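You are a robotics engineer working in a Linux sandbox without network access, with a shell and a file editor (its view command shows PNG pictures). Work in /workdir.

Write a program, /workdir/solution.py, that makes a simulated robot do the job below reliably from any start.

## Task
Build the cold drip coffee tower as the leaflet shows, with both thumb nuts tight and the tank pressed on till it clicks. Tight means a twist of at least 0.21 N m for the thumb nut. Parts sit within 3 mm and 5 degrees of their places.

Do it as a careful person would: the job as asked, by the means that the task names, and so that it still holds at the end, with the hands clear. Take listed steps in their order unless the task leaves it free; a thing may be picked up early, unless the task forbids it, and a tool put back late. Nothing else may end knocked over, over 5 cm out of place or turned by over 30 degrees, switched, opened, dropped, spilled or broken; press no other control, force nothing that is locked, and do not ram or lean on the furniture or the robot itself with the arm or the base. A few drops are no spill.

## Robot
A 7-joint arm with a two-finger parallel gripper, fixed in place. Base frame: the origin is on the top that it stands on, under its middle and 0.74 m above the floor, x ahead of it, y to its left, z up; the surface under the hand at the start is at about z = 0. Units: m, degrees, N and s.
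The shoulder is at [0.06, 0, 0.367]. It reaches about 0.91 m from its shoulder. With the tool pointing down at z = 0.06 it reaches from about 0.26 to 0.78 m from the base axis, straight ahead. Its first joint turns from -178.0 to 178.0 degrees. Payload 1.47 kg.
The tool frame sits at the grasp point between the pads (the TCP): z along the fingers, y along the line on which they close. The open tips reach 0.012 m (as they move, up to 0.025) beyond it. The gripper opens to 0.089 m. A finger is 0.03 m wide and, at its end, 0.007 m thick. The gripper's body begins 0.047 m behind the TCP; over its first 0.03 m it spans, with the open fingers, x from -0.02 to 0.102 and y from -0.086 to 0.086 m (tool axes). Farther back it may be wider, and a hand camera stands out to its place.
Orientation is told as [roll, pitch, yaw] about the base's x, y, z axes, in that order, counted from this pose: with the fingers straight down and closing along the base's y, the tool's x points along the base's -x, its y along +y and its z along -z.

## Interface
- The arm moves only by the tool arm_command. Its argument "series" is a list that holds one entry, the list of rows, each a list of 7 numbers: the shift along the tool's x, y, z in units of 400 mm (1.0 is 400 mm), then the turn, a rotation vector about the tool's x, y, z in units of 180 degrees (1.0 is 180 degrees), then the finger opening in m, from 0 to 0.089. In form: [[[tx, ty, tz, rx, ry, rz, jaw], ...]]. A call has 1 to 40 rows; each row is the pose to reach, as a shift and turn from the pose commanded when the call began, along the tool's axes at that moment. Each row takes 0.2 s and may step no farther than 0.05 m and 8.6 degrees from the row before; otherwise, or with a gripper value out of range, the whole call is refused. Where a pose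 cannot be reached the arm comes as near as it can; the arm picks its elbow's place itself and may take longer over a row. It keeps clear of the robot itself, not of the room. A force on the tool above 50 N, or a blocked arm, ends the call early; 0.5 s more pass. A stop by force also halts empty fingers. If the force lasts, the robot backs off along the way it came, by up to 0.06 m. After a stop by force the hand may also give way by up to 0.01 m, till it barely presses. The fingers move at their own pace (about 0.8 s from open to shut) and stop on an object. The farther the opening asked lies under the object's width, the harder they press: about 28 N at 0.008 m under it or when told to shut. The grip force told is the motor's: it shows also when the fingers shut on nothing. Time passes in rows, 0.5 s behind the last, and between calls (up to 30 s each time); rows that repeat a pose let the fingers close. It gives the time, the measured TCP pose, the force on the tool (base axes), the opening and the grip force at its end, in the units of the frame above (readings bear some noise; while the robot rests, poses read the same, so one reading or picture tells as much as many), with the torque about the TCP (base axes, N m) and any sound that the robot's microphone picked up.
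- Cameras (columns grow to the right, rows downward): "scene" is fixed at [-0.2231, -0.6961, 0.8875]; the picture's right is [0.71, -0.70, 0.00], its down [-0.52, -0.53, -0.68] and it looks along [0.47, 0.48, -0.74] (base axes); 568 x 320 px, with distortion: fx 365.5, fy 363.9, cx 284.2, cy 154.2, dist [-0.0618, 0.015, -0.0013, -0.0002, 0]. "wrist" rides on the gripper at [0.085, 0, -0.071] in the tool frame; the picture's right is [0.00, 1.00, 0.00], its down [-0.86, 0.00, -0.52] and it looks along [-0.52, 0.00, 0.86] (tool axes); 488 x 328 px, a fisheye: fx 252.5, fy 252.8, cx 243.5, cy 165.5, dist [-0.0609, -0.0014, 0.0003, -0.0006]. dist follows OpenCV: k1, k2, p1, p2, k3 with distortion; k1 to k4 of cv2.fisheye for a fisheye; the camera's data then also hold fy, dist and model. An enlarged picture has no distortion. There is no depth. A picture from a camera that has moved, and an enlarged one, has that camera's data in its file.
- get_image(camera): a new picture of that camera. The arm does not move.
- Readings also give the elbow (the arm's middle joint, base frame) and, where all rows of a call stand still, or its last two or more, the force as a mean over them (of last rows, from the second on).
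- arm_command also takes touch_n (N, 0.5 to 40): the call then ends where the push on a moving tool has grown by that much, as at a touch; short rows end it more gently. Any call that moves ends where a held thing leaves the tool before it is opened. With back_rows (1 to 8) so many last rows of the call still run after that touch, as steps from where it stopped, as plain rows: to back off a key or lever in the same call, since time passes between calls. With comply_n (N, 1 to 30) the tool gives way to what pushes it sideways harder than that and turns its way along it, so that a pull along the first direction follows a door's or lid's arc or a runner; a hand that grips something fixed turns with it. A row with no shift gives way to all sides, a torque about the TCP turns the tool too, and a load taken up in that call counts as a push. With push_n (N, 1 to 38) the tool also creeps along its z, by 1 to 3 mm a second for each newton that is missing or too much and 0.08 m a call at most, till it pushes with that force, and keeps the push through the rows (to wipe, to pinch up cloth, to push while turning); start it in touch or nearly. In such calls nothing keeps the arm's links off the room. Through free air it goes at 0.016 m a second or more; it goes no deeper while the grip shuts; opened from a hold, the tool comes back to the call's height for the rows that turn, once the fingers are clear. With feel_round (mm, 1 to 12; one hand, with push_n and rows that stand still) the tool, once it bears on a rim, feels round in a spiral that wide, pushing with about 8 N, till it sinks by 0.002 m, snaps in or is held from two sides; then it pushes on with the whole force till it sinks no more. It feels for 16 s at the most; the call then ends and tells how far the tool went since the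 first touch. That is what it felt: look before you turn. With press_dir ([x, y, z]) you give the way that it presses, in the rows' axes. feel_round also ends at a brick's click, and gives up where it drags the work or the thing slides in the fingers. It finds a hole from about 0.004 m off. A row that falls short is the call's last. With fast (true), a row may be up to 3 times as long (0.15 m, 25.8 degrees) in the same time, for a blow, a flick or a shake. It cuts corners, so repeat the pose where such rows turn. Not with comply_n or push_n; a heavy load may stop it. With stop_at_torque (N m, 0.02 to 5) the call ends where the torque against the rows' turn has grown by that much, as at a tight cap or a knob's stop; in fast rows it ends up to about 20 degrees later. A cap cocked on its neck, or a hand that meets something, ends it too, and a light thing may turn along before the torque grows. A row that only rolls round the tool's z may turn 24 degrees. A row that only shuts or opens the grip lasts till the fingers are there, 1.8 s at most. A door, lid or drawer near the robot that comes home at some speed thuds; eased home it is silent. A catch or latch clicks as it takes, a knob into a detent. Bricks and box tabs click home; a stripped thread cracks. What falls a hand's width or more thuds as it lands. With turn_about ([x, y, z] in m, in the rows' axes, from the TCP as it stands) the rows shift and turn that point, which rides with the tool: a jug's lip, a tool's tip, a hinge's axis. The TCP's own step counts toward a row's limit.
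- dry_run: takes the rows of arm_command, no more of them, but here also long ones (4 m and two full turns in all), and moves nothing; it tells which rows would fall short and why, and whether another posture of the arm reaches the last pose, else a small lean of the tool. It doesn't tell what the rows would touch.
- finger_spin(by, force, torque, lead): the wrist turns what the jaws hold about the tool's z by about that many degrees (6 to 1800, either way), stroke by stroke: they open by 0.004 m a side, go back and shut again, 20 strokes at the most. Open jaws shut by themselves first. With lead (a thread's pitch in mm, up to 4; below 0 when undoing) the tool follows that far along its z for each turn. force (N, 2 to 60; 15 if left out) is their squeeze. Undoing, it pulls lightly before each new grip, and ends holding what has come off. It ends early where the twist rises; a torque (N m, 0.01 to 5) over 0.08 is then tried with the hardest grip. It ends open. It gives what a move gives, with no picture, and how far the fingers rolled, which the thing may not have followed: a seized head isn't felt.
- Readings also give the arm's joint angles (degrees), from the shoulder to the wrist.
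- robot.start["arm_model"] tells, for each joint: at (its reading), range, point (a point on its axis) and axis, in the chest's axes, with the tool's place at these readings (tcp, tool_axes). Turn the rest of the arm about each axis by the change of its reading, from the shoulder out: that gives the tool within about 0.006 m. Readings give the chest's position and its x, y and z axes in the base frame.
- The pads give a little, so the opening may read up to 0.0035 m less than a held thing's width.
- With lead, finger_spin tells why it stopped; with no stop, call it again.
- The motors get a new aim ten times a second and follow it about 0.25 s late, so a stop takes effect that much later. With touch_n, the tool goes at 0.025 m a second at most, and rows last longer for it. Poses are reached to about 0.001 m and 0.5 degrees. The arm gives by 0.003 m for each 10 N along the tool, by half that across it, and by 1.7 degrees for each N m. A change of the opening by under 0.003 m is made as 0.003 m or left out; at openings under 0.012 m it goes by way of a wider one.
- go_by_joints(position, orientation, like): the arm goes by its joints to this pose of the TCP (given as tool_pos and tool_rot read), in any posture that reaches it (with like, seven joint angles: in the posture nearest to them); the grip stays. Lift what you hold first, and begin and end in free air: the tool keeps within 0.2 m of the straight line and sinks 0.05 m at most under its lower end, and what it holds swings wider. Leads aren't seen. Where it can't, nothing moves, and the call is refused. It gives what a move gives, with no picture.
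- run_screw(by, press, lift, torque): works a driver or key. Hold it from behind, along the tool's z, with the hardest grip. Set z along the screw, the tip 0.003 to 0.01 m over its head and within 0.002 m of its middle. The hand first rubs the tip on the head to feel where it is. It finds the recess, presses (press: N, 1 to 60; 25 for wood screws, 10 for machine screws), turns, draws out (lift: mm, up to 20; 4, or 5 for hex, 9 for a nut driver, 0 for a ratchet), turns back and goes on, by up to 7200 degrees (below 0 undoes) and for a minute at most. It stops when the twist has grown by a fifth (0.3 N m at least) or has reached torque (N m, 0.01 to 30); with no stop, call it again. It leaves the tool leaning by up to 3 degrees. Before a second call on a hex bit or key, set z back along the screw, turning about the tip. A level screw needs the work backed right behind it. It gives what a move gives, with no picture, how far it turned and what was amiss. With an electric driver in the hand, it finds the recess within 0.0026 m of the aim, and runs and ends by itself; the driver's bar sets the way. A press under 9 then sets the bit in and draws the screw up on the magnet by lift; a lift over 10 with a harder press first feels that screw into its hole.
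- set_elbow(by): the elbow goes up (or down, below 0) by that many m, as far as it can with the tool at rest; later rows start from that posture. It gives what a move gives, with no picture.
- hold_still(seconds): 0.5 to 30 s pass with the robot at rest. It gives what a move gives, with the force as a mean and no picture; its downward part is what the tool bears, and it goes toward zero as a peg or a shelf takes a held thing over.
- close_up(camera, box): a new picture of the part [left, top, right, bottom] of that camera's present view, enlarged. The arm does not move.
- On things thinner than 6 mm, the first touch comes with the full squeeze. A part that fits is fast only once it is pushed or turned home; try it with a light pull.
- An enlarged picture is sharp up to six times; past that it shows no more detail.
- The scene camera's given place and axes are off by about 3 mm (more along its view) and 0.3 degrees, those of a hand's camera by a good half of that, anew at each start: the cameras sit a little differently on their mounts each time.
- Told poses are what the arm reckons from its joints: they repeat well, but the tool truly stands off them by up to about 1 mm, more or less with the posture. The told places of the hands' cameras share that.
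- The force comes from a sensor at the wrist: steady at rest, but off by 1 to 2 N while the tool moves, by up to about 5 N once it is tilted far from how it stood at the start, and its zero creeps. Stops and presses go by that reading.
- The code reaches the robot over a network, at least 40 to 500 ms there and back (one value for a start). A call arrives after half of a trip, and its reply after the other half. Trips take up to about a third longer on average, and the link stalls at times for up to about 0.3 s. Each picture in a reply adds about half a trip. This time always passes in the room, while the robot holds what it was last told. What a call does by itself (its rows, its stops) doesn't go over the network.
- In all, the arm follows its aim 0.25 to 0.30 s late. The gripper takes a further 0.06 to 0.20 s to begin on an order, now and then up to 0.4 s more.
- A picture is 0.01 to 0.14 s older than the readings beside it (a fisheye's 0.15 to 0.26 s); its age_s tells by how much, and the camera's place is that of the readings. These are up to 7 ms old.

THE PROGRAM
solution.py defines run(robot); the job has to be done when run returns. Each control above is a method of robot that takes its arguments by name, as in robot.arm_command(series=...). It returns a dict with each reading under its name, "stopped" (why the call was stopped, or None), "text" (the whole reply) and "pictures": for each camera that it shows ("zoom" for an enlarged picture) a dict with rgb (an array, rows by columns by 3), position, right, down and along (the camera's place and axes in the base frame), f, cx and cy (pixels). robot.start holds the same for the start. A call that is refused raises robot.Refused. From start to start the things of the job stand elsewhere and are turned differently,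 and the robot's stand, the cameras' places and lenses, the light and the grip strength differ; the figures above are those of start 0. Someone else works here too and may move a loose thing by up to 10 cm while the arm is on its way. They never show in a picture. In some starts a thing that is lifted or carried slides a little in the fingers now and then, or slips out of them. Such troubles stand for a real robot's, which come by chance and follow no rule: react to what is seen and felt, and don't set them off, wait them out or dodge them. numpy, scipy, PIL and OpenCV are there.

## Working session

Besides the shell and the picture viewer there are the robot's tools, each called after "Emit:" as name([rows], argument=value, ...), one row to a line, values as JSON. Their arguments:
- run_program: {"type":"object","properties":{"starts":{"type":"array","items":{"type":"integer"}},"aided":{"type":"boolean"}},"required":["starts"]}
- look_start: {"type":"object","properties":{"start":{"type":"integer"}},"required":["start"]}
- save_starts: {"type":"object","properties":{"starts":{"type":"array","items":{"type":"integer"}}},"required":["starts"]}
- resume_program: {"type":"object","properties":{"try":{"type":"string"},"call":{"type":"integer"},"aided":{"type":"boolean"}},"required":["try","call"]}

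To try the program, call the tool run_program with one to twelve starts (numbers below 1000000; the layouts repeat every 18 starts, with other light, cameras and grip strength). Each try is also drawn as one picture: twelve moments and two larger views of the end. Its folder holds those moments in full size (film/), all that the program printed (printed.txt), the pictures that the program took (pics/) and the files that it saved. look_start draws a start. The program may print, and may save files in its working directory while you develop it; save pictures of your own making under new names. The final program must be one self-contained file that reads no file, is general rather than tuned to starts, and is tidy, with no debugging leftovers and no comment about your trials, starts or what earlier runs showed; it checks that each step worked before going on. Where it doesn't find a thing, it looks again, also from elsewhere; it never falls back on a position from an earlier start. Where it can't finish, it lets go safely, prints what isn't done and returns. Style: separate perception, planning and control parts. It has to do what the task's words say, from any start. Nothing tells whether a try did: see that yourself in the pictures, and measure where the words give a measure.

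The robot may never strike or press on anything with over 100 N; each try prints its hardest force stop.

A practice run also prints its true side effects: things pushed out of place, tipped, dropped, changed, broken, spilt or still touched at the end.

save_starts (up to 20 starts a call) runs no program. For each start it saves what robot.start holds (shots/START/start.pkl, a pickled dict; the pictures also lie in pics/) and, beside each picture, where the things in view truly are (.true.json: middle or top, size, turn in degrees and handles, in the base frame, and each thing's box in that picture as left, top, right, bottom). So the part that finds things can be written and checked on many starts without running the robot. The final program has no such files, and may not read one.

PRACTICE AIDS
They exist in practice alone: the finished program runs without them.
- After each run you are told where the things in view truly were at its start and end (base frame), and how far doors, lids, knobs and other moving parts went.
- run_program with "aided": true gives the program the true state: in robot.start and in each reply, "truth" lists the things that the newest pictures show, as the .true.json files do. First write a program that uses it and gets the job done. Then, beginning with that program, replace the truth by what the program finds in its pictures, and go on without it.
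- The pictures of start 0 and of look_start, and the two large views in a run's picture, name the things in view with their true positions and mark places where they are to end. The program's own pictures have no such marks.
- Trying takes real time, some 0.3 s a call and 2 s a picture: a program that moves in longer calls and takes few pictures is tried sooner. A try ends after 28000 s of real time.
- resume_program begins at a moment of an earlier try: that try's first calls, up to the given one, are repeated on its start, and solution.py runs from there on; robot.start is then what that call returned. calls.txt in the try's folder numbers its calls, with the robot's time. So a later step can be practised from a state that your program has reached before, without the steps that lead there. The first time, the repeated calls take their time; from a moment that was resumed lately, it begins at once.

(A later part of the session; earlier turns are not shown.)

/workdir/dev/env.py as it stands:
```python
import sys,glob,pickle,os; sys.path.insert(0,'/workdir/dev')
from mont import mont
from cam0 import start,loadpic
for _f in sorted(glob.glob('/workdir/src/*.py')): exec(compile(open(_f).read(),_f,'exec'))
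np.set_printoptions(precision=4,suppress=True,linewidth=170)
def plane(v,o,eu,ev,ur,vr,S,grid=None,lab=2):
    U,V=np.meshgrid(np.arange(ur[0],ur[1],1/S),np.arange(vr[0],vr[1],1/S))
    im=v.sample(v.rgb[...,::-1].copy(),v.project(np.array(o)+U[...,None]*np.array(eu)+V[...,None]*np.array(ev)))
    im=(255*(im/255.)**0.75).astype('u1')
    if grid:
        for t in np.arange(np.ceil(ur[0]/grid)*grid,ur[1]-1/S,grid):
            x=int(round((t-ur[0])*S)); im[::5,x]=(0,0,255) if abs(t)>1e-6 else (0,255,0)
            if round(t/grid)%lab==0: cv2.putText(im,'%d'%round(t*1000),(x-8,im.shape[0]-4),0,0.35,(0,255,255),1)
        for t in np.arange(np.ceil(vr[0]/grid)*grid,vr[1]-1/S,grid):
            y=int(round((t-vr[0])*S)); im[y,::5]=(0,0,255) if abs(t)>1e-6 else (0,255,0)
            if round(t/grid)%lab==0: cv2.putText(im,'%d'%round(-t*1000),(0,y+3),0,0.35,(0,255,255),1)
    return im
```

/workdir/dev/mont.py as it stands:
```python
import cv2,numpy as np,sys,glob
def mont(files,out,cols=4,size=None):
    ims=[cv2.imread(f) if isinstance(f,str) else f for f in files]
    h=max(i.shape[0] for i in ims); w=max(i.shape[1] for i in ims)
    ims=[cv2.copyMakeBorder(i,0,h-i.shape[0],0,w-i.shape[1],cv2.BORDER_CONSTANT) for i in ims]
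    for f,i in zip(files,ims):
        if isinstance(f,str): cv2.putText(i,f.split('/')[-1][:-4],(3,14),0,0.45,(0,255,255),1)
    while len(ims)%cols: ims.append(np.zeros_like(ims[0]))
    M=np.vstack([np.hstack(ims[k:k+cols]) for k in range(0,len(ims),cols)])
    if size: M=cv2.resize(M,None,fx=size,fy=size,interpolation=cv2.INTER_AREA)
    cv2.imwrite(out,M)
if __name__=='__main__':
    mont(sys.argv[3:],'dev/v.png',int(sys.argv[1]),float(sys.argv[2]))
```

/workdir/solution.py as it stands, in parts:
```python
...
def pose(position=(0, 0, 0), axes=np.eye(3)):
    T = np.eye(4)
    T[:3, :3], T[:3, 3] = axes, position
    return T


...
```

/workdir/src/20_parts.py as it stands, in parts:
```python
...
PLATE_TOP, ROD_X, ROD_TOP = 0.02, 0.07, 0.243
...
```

View /workdir/runs/012_start18/film.png

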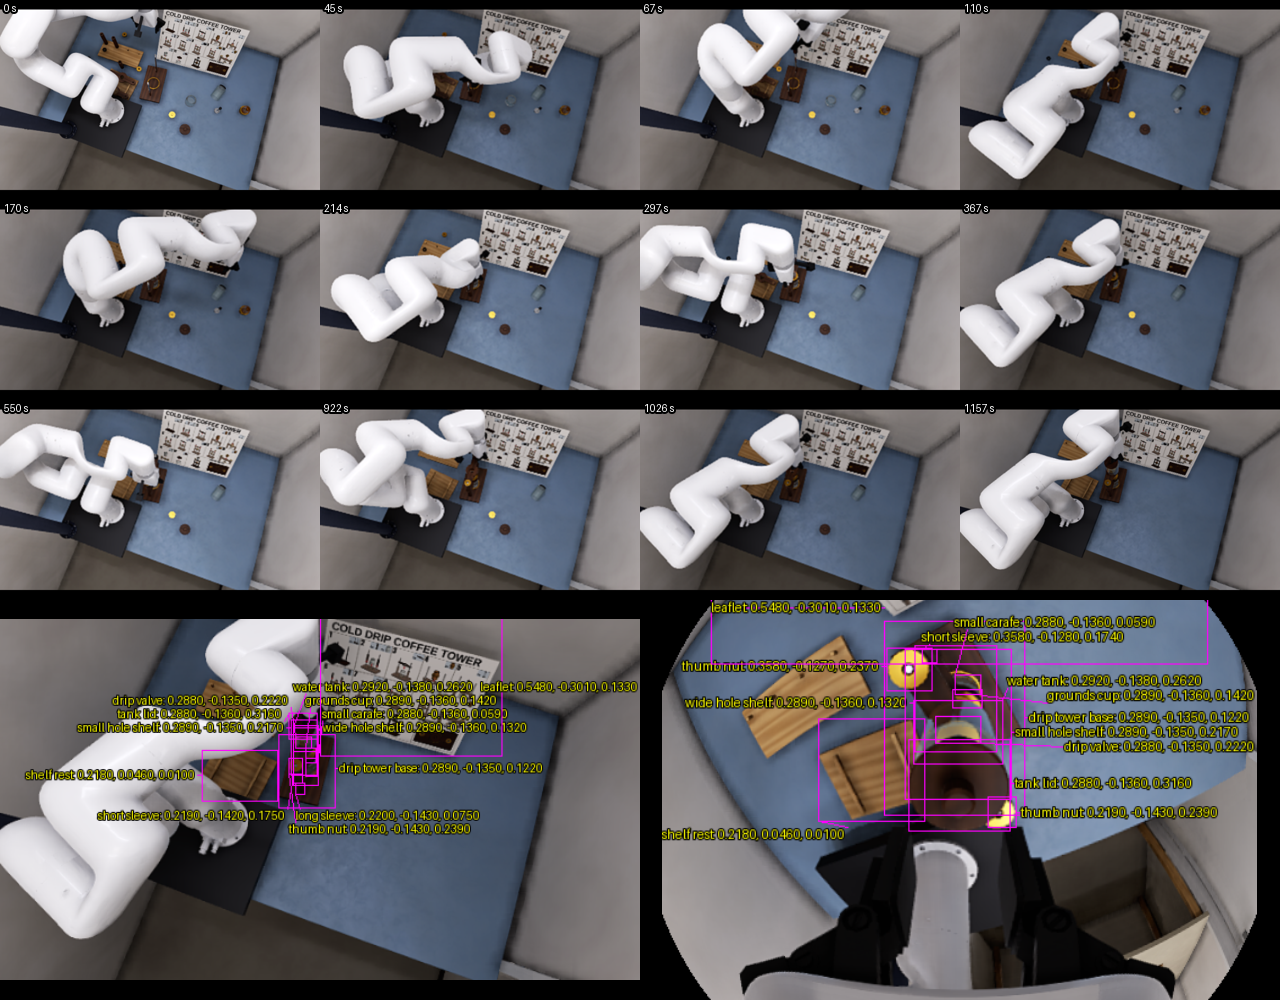

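```bash
cd /workdir; grep "^#" runs/012_start18/log.txt | grep -v "hover\|near" | cut -c1-170; tail -1 runs/012_start18/log.txt | cut -c1-30; cat runs/012_start18/printed.txt | head
```

```text
# === STEP 0 long sleeve call 1
# lifted long sleeve ([0.434, 0.218, 0.183], -82.0, 1, [0.13, 0.235]) expected [0.4327 0.2168 0.1821]
# above long sleeve ([0.219, -0.144, 0.325], 179.0, 1, [0.273, 0.378]) expected [ 0.2184 -0.1435  0.3248]
# down to [-0.2  0.4  1.3] [0.  0.1 0.2]
# placed long sleeve ([0.219, -0.144, 0.075], 179.0, 0, [0.022, 0.127]) expected [ 0.2184 -0.1433  0.0725]
# === STEP 1 long sleeve call 38
# lifted long sleeve ([0.433, 0.147, 0.183], -96.0, 1, [0.13, 0.235]) expected [0.4326 0.1471 0.1824]
# above long sleeve ([0.358, -0.129, 0.326], -150.0, 1, [0.273, 0.379]) expected [ 0.3576 -0.1292  0.3258]
# down to [-0.   0.2  2.1] [-0.2  0.3  0.3]
# placed long sleeve ([0.358, -0.128, 0.075], -150.0, 0, [0.022, 0.127]) expected [ 0.3576 -0.1287  0.0725]
# === STEP 2 carafe call 74
# lifted carafe ([0.261, -0.36, 0.158], 158.0, 0, [0.12, 0.195]) expected [ 0.2604 -0.36    0.1578]
# above carafe ([0.288, -0.136, 0.31], -159.0, 0, [0.273, 0.348]) expected [ 0.2877 -0.1357  0.3105]
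# down to [ 0.4 -0.5  2.1] [-0.2 -0.4 -0.7]
# placed carafe ([0.288, -0.136, 0.059], -158.0, 0, [0.022, 0.097]) expected [ 0.288  -0.136   0.0575]
# === STEP 3 wide-hole shelf call 108
# lifted wide-hole shelf ([0.196, 0.063, 0.146], -96.0, 0, [0.141, 0.152]) expected [0.1968 0.0622 0.1527]
# above wide-hole shelf ([0.288, -0.137, 0.271], -174.0, 18, [0.258, 0.285]) expected [ 0.2878 -0.1361  0.2773]
# fix [-0.00020687  0.00085541  0.00629908]
# down to [-0.1 -0.  -4. ] [-0.3 -0.9  0. ]
# placed wide-hole shelf ([0.288, -0.136, 0.132], -173.0, 0, [0.127, 0.137]) expected [ 0.288 -0.136  0.13 ]
# === STEP 4 grounds cup call 143
# MOVED
# lifted grounds cup ([0.345, -0.573, 0.152], 170.0, 0, [0.119, 0.185]) expected [ 0.3445 -0.573   0.152 ]
# above grounds cup ([0.288, -0.135, 0.305], -144.0, 0, [0.272, 0.338]) expected [ 0.2874 -0.1354  0.3048]
# down to [ 0.3 -0.2  0.2] [ 0.3 -0.4 -0.1]
# placed grounds cup ([0.289, -0.136, 0.142], -144.0, 0, [0.109, 0.175]) expected [ 0.288 -0.136  0.142]
# === STEP 5 stem filter call 192
# lifted stem filter ([0.263, -0.515, 0.158], 104.0, 0, [0.12, 0.196]) expected [ 0.2625 -0.5148  0.1589]
# above stem filter ([0.288, -0.136, 0.311], 141.0, 0, [0.273, 0.349]) expected [ 0.288  -0.1355  0.3105]
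# down to [0.  0.5 0.6] [ 0.1 -0.6  0.4]
# placed stem filter ([0.288, -0.136, 0.151], 141.0, 0, [0.113, 0.189]) expected [ 0.288 -0.136  0.15 ]
# === STEP 6 short sleeve call 228
# lifted short sleeve ([0.326, 0.072, 0.157], -84.0, 0, [0.12, 0.195]) expected [0.3251 0.072  0.1579]
# above short sleeve ([0.219, -0.144, 0.31], -174.0, 0, [0.273, 0.348]) expected [ 0.2185 -0.1433  0.3099]
# down to [ 0.1 -0.7  2.2] [ 0.1 -0.8 -0.2]
# placed short sleeve ([0.218, -0.143, 0.174], 177.0, 0, [0.137, 0.212]) expected [ 0.2184 -0.1433  0.1725]
# === STEP 7 short sleeve call 265
# lifted short sleeve ([0.243, 0.258, 0.158], 131.0, 0, [0.121, 0.196]) expected [0.2428 0.2578 0.1582]
# above short sleeve ([0.358, -0.129, 0.311], 36.0, 0, [0.274, 0.349]) expected [ 0.3577 -0.1291  0.311 ]
# down to [-0.2  0.8  1.7] [ 0.2 -0.7 -0.3]
# placed short sleeve ([0.358, -0.128, 0.174], 27.0, 0, [0.137, 0.212]) expected [ 0.3576 -0.1287  0.1725]
# === STEP 8 small-hole shelf call 304
# lifted small-hole shelf ([0.29, 0.047, 0.146], -96.0, 0, [0.14, 0.151]) expected [0.2899 0.0471 0.1456]
# above small-hole shelf ([0.289, -0.136, 0.278], -174.0, 0, [0.273, 0.284]) expected [ 0.2882 -0.1365  0.2784]
# down to [ 0.6 -0.1  2.3] [-0.6 -0.5 -0.6]
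# placed small-hole shelf ([0.289, -0.136, 0.217], -174.0, 0, [0.212, 0.222]) expected [ 0.288 -0.136  0.215]
# === STEP 9 collar call 340
# lifted collar ([0.39, 0.209, 0.135], 26.0, 0, [0.131, 0.139]) expected [0.3894 0.209  0.1344]
# above collar ([0.219, -0.143, 0.277], -39.0, 0, [0.273, 0.282]) expected [ 0.2185 -0.1429  0.2774]
# down to [ 0.   0.  21.8] [-0.5 -0.8  0.3]
# placed collar ([0.219, -0.143, 0.226], -50.0, 0, [0.222, 0.23]) expected [ 0.2184 -0.1433  0.224 ]
# === STEP 10 collar call 378
# lifted collar ([0.31, 0.281, 0.124], 13.0, 0, [0.12, 0.128]) expected [0.3098 0.2805 0.1243]
# above collar ([0.359, -0.129, 0.277], -53.0, 0, [0.273, 0.281]) expected [ 0.3582 -0.1286  0.277 ]
# down to [-0.1 -0.4 22.7] [-0.6 -0.7  0.1]
# placed collar ([0.359, -0.128, 0.226], -37.0, 0, [0.222, 0.23]) expected [ 0.3576 -0.1287  0.224 ]
# === STEP 11 thumb nut call 416
# lifted thumb nut ([0.522, 0.137, 0.127], -123.0, 0, [0.119, 0.135]) expected [0.5229 0.1372 0.1276]
# above thumb nut ([0.217, -0.143, 0.285], -159.0, 0, [0.278, 0.293]) expected [ 0.2175 -0.143   0.2853]
# onrod thumb nut ([0.219, -0.143, 0.245], -159.0, 0, [0.237, 0.252]) expected [ 0.2194 -0.1432  0.2453]
# spun thumb nut ([0.218, -0.142, 0.243], -70.0, 0, [0.235, 0.25]) expected [ 0.2194 -0.1432  0.2453]
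# spun thumb nut ([0.218, -0.142, 0.241], -129.0, 0, [0.234, 0.249]) expected [ 0.2194 -0.1432  0.2453]
# spun thumb nut ([0.218, -0.142, 0.24], -51.0, 0, [0.233, 0.248]) expected [ 0.2194 -0.1432  0.2453]
# spun thumb nut ([0.218, -0.142, 0.239], 28.0, 0, [0.232, 0.247]) expected [ 0.2194 -0.1432  0.2453]
# placed thumb nut ([0.218, -0.142, 0.239], 28.0, 0, [0.232, 0.247]) expected [ 0.2184 -0.1433  0.2355]
# === STEP 12 thumb nut call 471
# lifted thumb nut ([0.345, -0.026, 0.129], -122.0, 14, [0.117, 0.141]) expected [ 0.3446 -0.0263  0.1292]
# above thumb nut ([0.57, 0.02, 0.107], -133.0, 5, [0.098, 0.116]) expected [0.5699 0.0198 0.1074]
# down to [-0.1 -0.2 -0.1] [-0.6 -1.1  0.2]
# placed thumb nut ([0.57, 0.02, 0.008], -134.0, 0, [0.0, 0.015]) expected [0.57   0.02   0.0075]
# lifted thumb nut ([0.57, 0.02, 0.127], -133.0, 0, [0.12, 0.135]) expected [0.5697 0.0197 0.1274]
# above thumb nut ([0.358, -0.128, 0.285], -160.0, 0, [0.278, 0.293]) expected [ 0.358  -0.1287  0.2852]
# onrod thumb nut ([0.358, -0.128, 0.245], -160.0, 0, [0.237, 0.252]) expected [ 0.3578 -0.1284  0.2448]
# spun thumb nut ([0.358, -0.128, 0.242], -159.0, 0, [0.235, 0.25]) expected [ 0.3578 -0.1284  0.2448]
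# spun thumb nut ([0.358, -0.128, 0.24], -160.0, 0, [0.232, 0.247]) expected [ 0.3578 -0.1284  0.2448]
# spun thumb nut ([0.358, -0.127, 0.237], -159.0, 0, [0.23, 0.245]) expected [ 0.3578 -0.1284  0.2448]
# spun thumb nut ([0.358, -0.127, 0.237], -169.0, 0, [0.23, 0.245]) expected [ 0.3578 -0.1284  0.2448]
# placed thumb nut ([0.358, -0.127, 0.237], -169.0, 0, [0.23, 0.245]) expected [ 0.3576 -0.1287  0.2355]
# === STEP 13 drip valve call 561
# lifted drip valve ([0.155, -0.29, 0.14], -180.0, 0, [0.12, 0.16]) expected [ 0.1548 -0.2896  0.1393]
# above drip valve ([0.288, -0.136, 0.293], -129.0, 0, [0.273, 0.313]) expected [ 0.2879 -0.136   0.2923]
# down to [0.1 0.5 0.1] [-1.1 -1.8  0.4]
# placed drip valve ([0.288, -0.135, 0.222], -130.0, 0, [0.202, 0.242]) expected [ 0.288 -0.136  0.22 ]
# === STEP 14 tank call 597
# lifted tank ([0.359, -0.49, 0.147], -85.0, 90, [0.119, 0.175]) expected [ 0.3594 -0.4909  0.148 ]
# above tank None expected [ 0.3602 -0.4894  0.1395]
# down to [-0.   0.4  1.2] [-1.4 -2.8  0.6]
# placed tank ([0.361, -0.49, 0.04], 167.0, 180, [0.0, 0.08]) expected [ 0.36 -0.49  0.04]
# lifted tank ([0.361, -0.49, 0.159], 167.0, 180, [0.119, 0.199]) expected [ 0.3601 -0.4899  0.1604]
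# above tank ([0.288, -0.136, 0.321], -159.0, 180, [0.28, 0.361]) expected [ 0.2877 -0.1359  0.321 ]
# down to [ 0.1  0.1 -4.1] [-1.1 -1.7  0.1]
# push 10 [ 1.7 -1.2 -8.8] [-2.9 -1.   9.3]
# push 20 [ 3.1 -1.9 -9. ] [-5.2 -0.3 19.7]
# push 30 [ 3.6 -2.2 -9.5] [-7.5  0.8 29.4]
# push 38 [  5.1  -2.8 -29.2] [-1.9 -1.8 24.6]
# placed tank ([0.292, -0.138, 0.262], -159.0, 180, [0.222, 0.302]) expected [ 0.288 -0.136  0.271]
# === STEP 15 lid call 672
# lifted lid ([0.106, -0.38, 0.134], 102.0, 0, [0.119, 0.148]) expected [ 0.1055 -0.38    0.1348]
# above lid ([0.288, -0.136, 0.37], 157.0, 0, [0.355, 0.384]) expected [ 0.2874 -0.1358  0.3698]
# down to [-0.3 -0.2 -3.9] [-2.3 -2.2  2.1]
# placed lid ([0.288, -0.136, 0.316], 157.0, 0, [0.302, 0.331]) expected [ 0.288  -0.136   0.3205]
709 [2003] get_image {'camera'
```

```bash
cd /workdir; python3 - <<'E'
import re,collections
T=collections.defaultdict(lambda:[0,0,0]); last=0; ls=0
for l in open('runs/012_start18/log.txt'):
    m=re.match(r'(\d+) \[(\d+)\] (\w+) (\{.*?\}) ?([\d.]+)?',l)
    if not m: continue
    k=m[3]+('_touch' if 'touch_n' in l.split('}')[0] else '_push' if 'push_n' in l.split('}')[0] else ''); t=int(m[2]); T[k][0]+=1; T[k][1]+=t-last; last=t
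    if m[5]: T[k][2]+=float(m[5])-ls; ls=float(m[5])
for k,v in T.items(): print(k,v)
E
grep "finger_spin" runs/012_start18/log.txt | cut -c1-520 | sed -n '1p;4p;5p;7p;8p'; awk '$1>=366 && $1<=372' runs/012_start18/log.txt | cut -c1-420; grep push_n runs/012_start18/log.txt | cut -c1-500 | tail -2; grep -c REFUSED runs/012_start18/log.txt
```

```text
get_image [107, 76, 0]
arm_command [204, 230, 262.90000000000043]
go_by_joints [83, 160, 174.79999999999976]
hold_still [138, 182, 153.6999999999997]
close_up [129, 94, 0]
arm_command_touch [36, 172, 135.00000000000006]
finger_spin [8, 1039, 420.8000000000001]
arm_command_push [4, 50, 9.799999999999955]
451 [828] finger_spin {'by': 720, 'force': 15, 'torque': 0.3, 'lead': 1.25} 550.3 [0.2181, -0.1423, 0.2638] [0.2, -0.6, 4.9] [-0.2, -1.4, 0.0] [0.19, -0.03, 0.0] 0.0444 0.1 [-90.3, -71.8, 42.3, 165.5, 40.8, 82.8, 94.6] mean force: [-0.62, -1.56, -0.11] | fingers rolled: 630.0 | strokes: 7
463 [1277] finger_spin {'by': 720, 'force': 15, 'torque': 0.3, 'lead': 1.25} 747.6 [0.2178, -0.1421, 0.2585] [0.3, -1.2, -16.9] [-0.6, -1.6, -0.1] [0.23, -0.1, 0.01] 0.0452 0.1 [-91.9, -74.0, 44.0, 166.4, 43.5, 83.8, 114.4] mean force: [-0.76, -1.38, -0.1] | fingers rolled: 280.0 | strokes: 6
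541 [1472] finger_spin {'by': 720, 'force': 15, 'torque': 0.3, 'lead': 1.25} 870.0 [0.3572, -0.1278, 0.2632] [0.2, 0.6, -24.2] [-1.1, -1.6, 0.0] [0.24, -0.17, -0.01] 0.0444 0.0 [-69.1, -32.5, 43.8, 149.7, 26.0, 58.4, 159.4] mean force: [-0.99, -1.63, -0.2] | fingers rolled: 720.0 | strokes: 5
549 [1727] finger_spin {'by': 720, 'force': 15, 'torque': 0.3, 'lead': 1.25} 973.8 [0.3585, -0.1279, 0.2593] [0.7, -0.2, -24.8] [-1.0, -2.0, 0.2] [0.29, -0.15, 0.0] 0.0444 0.0 [-58.8, -28.5, 34.4, 151.2, 20.2, 54.5, 165.0] mean force: [-0.96, -1.97, 0.17] | fingers rolled: 720.0 | strokes: 5
553 [1778] finger_spin {'by': 720, 'force': 15, 'torque': 0.3, 'lead': 1.25} 995.5 [0.3583, -0.1279, 0.2593] [-0.7, 0.2, 146.4] [-1.3, -1.7, -0.2] [0.24, -0.2, 0.0] 0.0444 0.0 [-26.0, -23.8, 2.4, 152.0, 2.1, 51.5, 8.6] mean force: [-1.3, -1.52, -0.06] | fingers rolled: 1.0 | strokes: 2 | stopped: the twist at the wrist rose to the torque asked for
366 [506] close_up {'camera': 'wrist', 'box': [204.19, 137.049, 284.19, 217.049]} 
367 [507] close_up {'camera': 'wrist', 'box': [36.048, 0.0, 116.048, 73.021]} 
368 [508] get_image {'camera': 'wrist'} 
369 [509] arm_command {'series': '1 rows->[0.1, 0.0, -0.0, -0.0, -0.0, 0.0, 12.0]'} 406.7 [0.2185, -0.143, 0.2994] [-0.1, 0.0, 141.0] [-0.3, -0.8, -0.2] [0.12, -0.05, 0.0] 0.024 28.5 [-88.4, -69.2, 35.8, 160.8, 33.3, 85.2, -38.2] 
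370 [510] hold_still {'seconds': 0.5} 407.8 [0.2185, -0.143, 0.2994] [-0.1, 0.0, 141.0] [-0.4, -0.9, 0.1] [0.13, -0.06, -0.01] 0.024 28.3 [-88.4, -69.2, 35.8, 160.8, 33.3, 85.2, -38.2] mean force: [-0.28, -0.76, -0.02]
371 [511] arm_command {'series': '1 rows->[0.1, 0.3, 0.3, -0.1, 0.0, 0.0, 12.0]'} 408.6 [0.2185, -0.143, 0.2994] [-0.1, 0.0, 141.0] [-0.5, -1.1, -0.1] [0.16, -0.07, 0.0] 0.024 27.7 [-88.4, -69.2, 35.8, 160.8, 33.3, 85.2, -38.2] 
372 [515] arm_command {'series': '2 rows->[0.0, -0.1, 57.0, 0.0, 0.0, 0.0, 12.0]', 'touch_n': 5} 410.9 [0.2182, -0.1435, 0.2676] [-0.1, 0.0, 141.0] [-0.6, -0.1, 0.2] [0.09, -0.07, 0.0] 0.024 28.0 [-86.9, -68.5, 39.7, 165.1, 37.2, 80.3, -38.3] stopped in row 2: the force on the tool changed by as much as was asked; the commanded pose now lies on the row's line, as far along as the tool got
666 [1942] arm_command {'series': '9 rows->[0.0, 0.0, 0.0, 0.0, 0.0, 0.0, 44.0]', 'push_n': 30} 1115.3 [0.2917, -0.138, 0.283] [-0.1, 1.3, 155.9] [-7.5, 0.8, 29.4] [0.27, -0.2, 0.03] 0.0556 27.8 [-17.4, -41.2, -12.8, 158.8, -9.4, 60.8, 1.4] mean force: [-7.22, 1.97, 28.28]
667 [1956] arm_command {'series': '9 rows->[0.0, 0.0, 0.0, 0.0, 0.0, 0.0, 44.0]', 'push_n': 38} 1117.7 [0.2932, -0.1386, 0.2633] [-0.1, 1.1, 155.8] [-1.9, -1.8, 24.6] [0.32, -0.11, -0.03] 0.054 27.9 [-17.5, -38.8, -13.3, 160.8, -9.8, 56.5, 1.5] mean force: [-4.54, -0.04, 27.89]
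0
```

```bash
cd /workdir
ls -l --time-style=full-iso runs/011_start39/log.txt runs/011_start53/log.txt runs/011_start39/pics/* runs/011_start53/pics/* | awk '{print $7,$9}' | sed -n '1,3p;$p'; python3 - <<'E'
exec(open('dev/env.py').read())
D=pickle.load(open('runs/012_start18/steps.pkl','rb'))
ims=[]
for k in ('long sleeve','carafe','wide-hole shelf','grounds cup','stem filter'):
    d=[x for x in D if x['kind']==k][-5:]
    ims+=[x['pic']['rgb'][...,::-1].copy() for x in d]
mont(ims,'dev/v.png',5,0.6)
E
```

```text
20:25:54.371626503 runs/011_start39/log.txt
00:00:00.000000000 runs/011_start39/pics/000_scene.json
00:00:00.000000000 runs/011_start39/pics/000_scene.png
00:00:00.000000000 runs/011_start53/pics/092_wrist.png
```

View /workdir/dev/v.png

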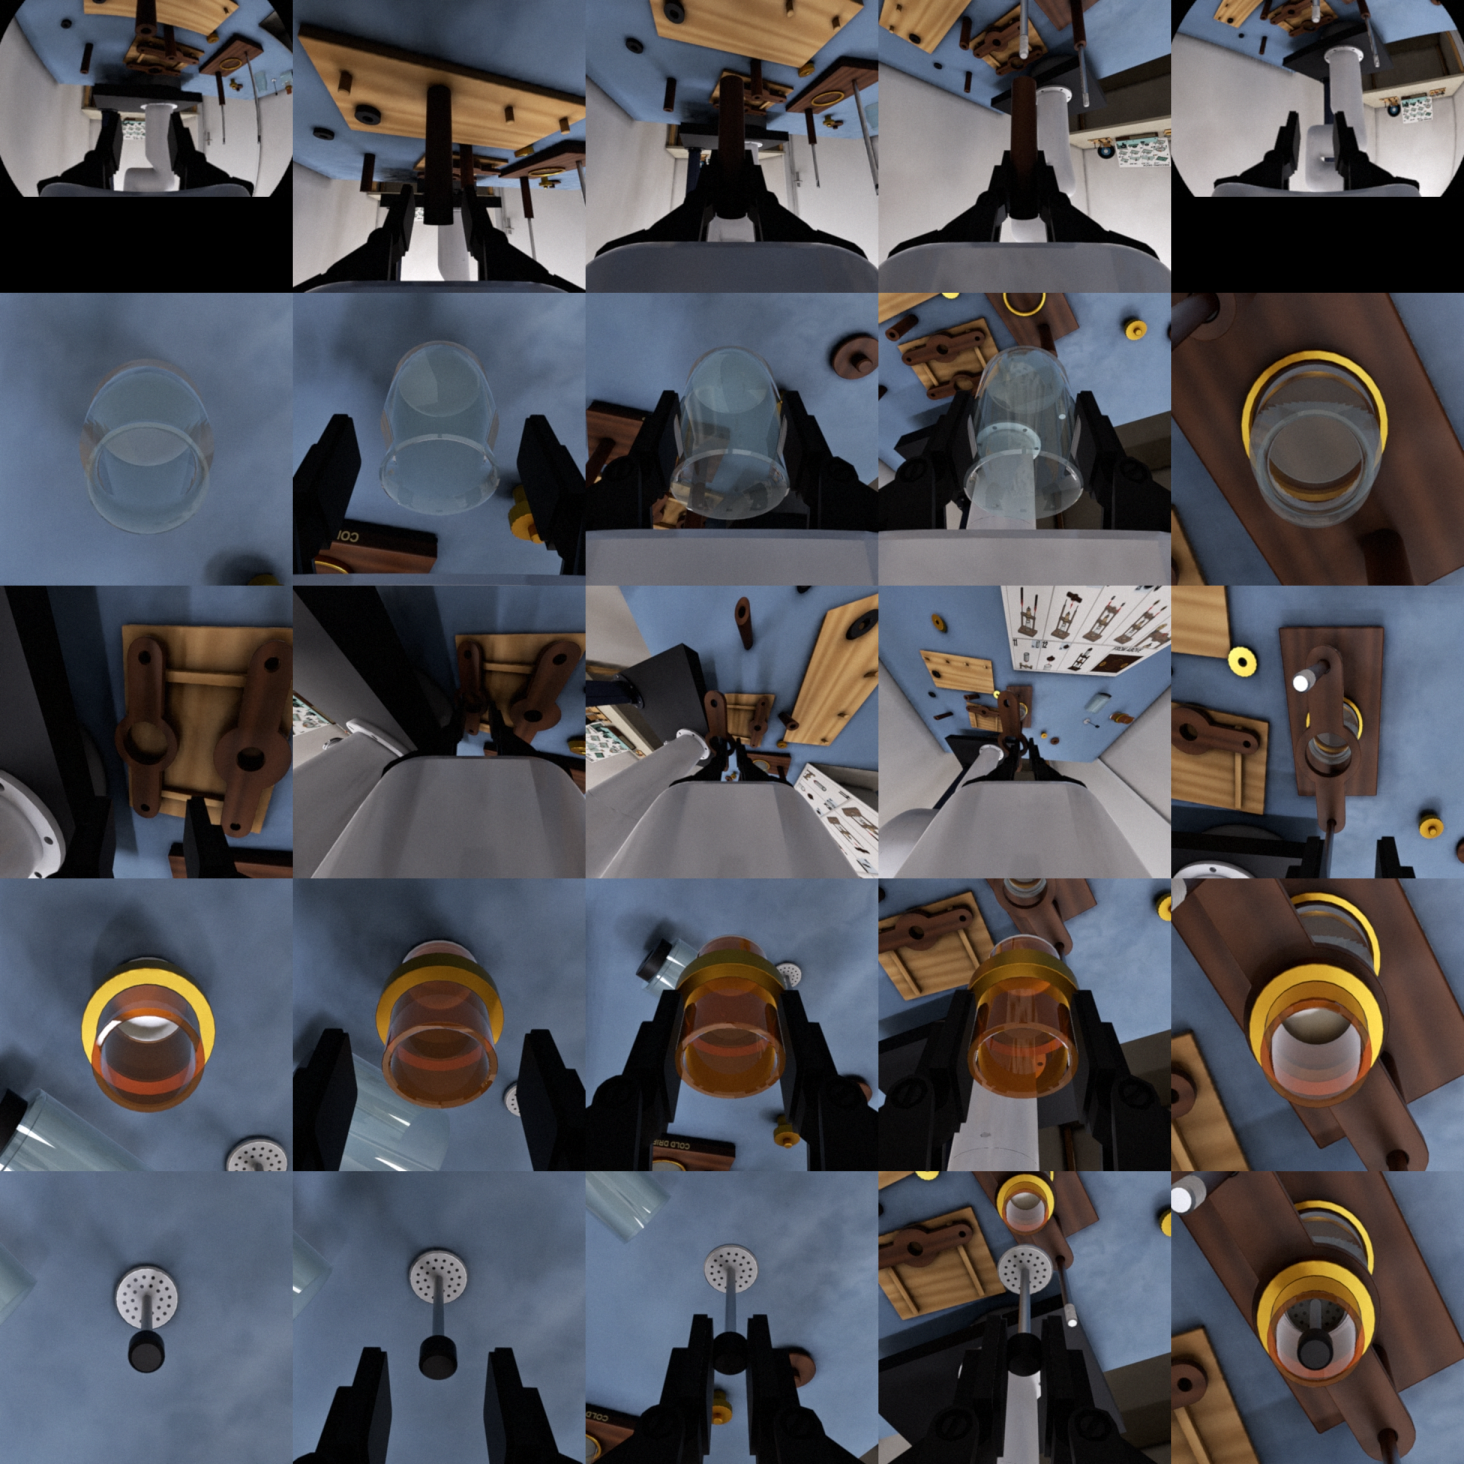

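```bash
cd /workdir; ls -l --time-style=full-iso runs/011_start39/log.txt runs/011_start53/log.txt | awk '{print $7,$9}'; python3 - <<'E'
exec(open('dev/env.py').read())
D=pickle.load(open('runs/012_start18/steps.pkl','rb'))
ims=[]
for k,sl in (('short sleeve',slice(-5,None)),('collar',slice(0,5)),('thumb nut',slice(0,5)),('drip valve',slice(0,5)),('tank',slice(0,5)),('lid',slice(0,5))):
    d=[x for x in D if x['kind']==k][sl]
    ims+=[x['pic']['rgb'][...,::-1].copy() for x in d]
mont(ims,'dev/v.png',5,0.55)
E
```

```text
20:25:54.371626503 runs/011_start39/log.txt
20:26:17.907627363 runs/011_start53/log.txt
```

View /workdir/dev/v.png

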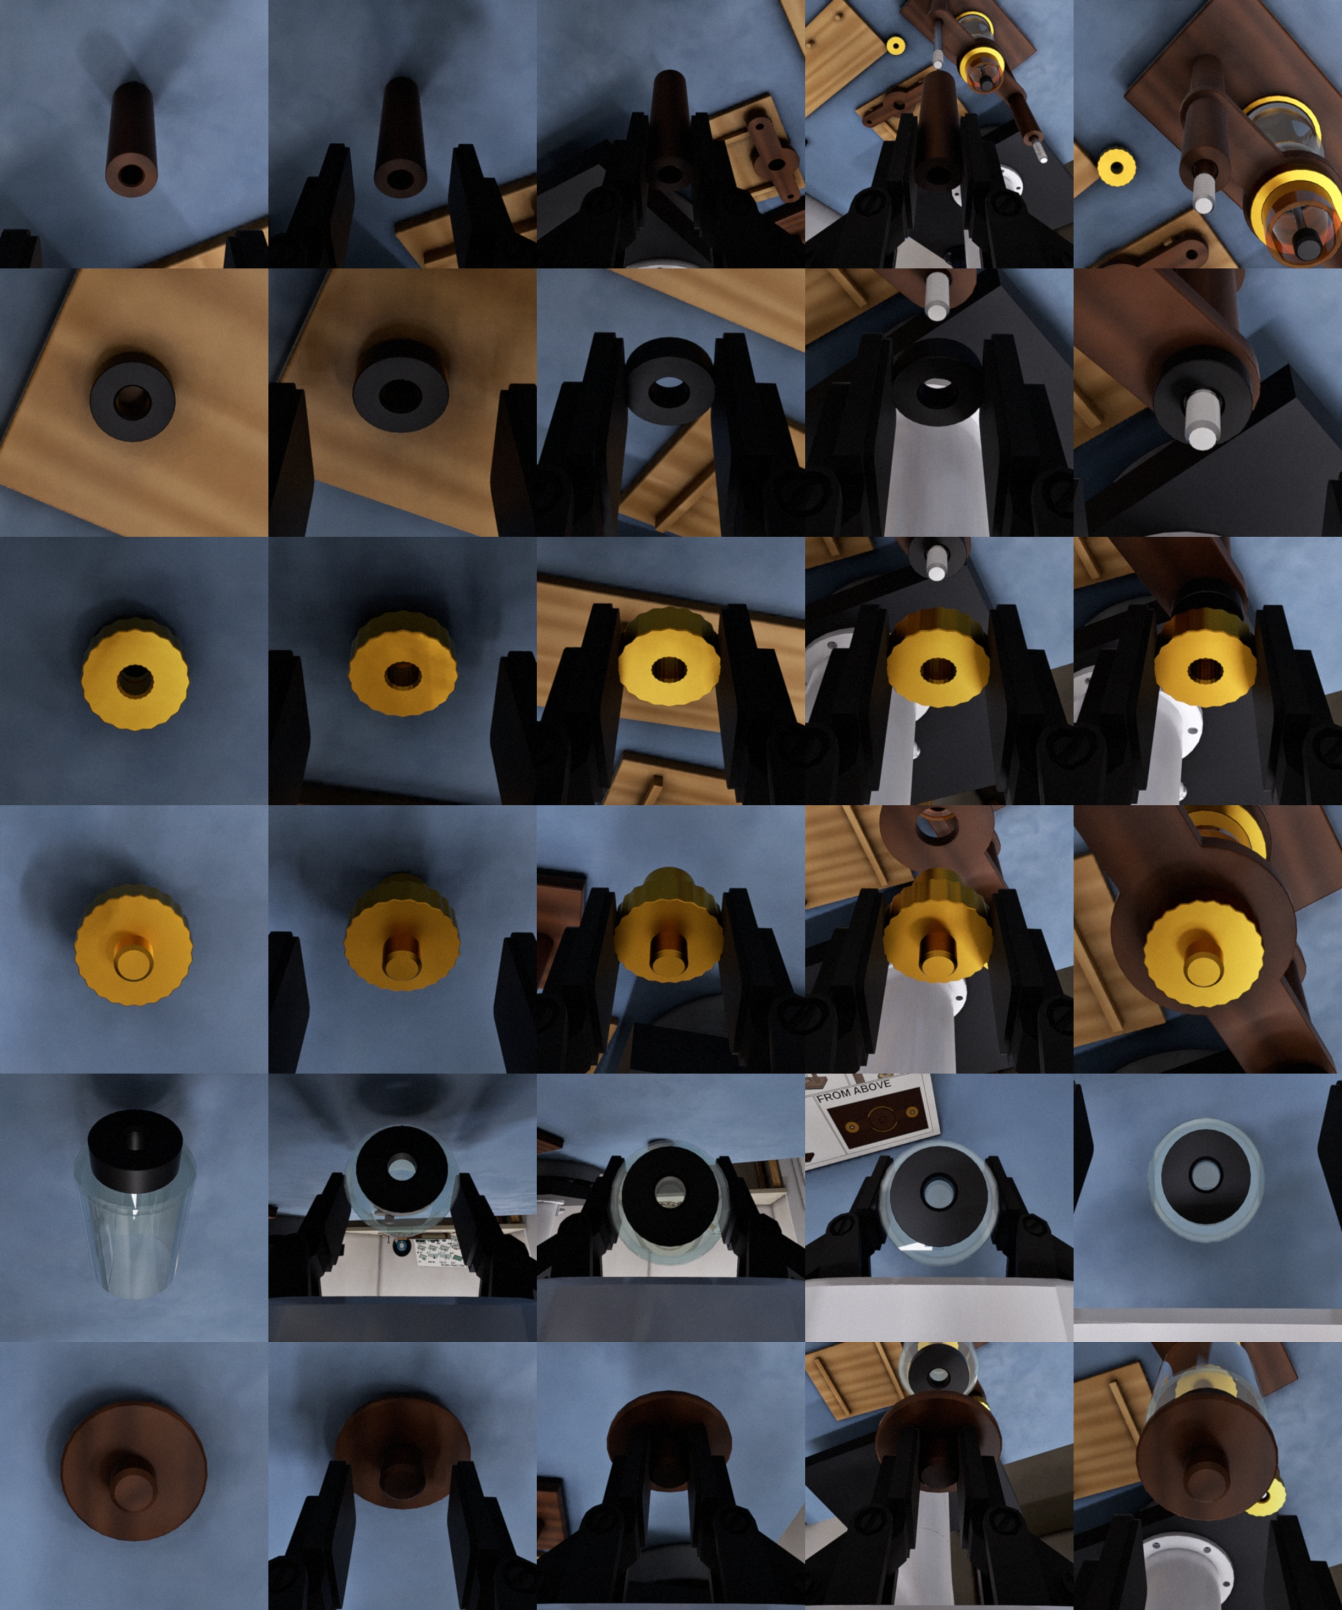

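```bash
cd /workdir
python3 - <<'E'
import json,glob
last=None
for f in sorted(glob.glob('runs/012_start18/pics/*.true.json')):
    d=json.load(open(f)); c=[t['centre'] for t in d['things'] if t['name']=='grounds cup']
    if c and d['time_s']<260: print(f[-22:-10],d['time_s'],c[0])
E
sed -n '/STEP 4/,/MOVED/p' runs/012_start18/log.txt | cut -c1-130
cat src/*.py dev/logrobot.py dev/truthworld.py dev/x_survey2.py > solution.py
```

```text
# === STEP 4 grounds cup call 143
144 [187] arm_command {'series': '1 rows->[0.0, 0.0, 0.0, 0.0, 0.0, 0.0, 57.0]'} 167.1 [0.2908, -0.1564, 0.3021] [0.0, 0.0, -174.0
145 [189] go_by_joints {'position': [0.374, -0.411, 0.338], 'orientation': [4.89, -1.21, 146.518], 'like': [-44.6, 8.549, -6.4, 10
146 [191] go_by_joints {'position': [0.306, -0.65, 0.185], 'orientation': [-0.0, 0.001, 110.0], 'like': [-69.3, 55.998, 0.0, 55.90
147 [192] hold_still {'seconds': 0.5} 173.1 [0.3062, -0.6493, 0.1851] [0.1, -0.2, 110.1] [0.0, -0.6, -0.1] [0.08, -0.02, -0.01] 0.
148 [192] close_up {'camera': 'wrist', 'box': [187.637, 63.433, 299.71, 175.506]} 
# hover grounds cup ([0.306, -0.65, 0.033], -175.0, 0, [0.0, 0.066]) expected [ 0.306 -0.65   0.033]
149 [193] get_image {'camera': 'wrist'} 
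150 [194] arm_command {'series': '2 rows->[0.0, -0.0, 80.0, -0.0, -0.0, -0.0, 57.0]'} 174.6 [0.3065, -0.6499, 0.1049] [0.1, -0.2, 
151 [195] arm_command {'series': '1 rows->[0.0, 0.0, 22.0, 0.0, 0.0, 0.0, 57.0]'} 176.2 [0.3067, -0.6501, 0.083] [0.1, -0.2, 110.1
152 [196] hold_still {'seconds': 0.5} 177.3 [0.3067, -0.6502, 0.0832] [0.1, -0.2, 110.1] [0.1, -0.5, -0.1] [0.06, 0.01, 0.0] 0.056
153 [196] close_up {'camera': 'wrist', 'box': [154.223, 93.291, 334.486, 273.554]} 
# near grounds cup ([0.345, -0.573, 0.033], 171.0, 0, [0.0, 0.066]) expected [ 0.306 -0.65   0.033]
154 [197] get_image {'camera': 'wrist'} 
# MOVED
```

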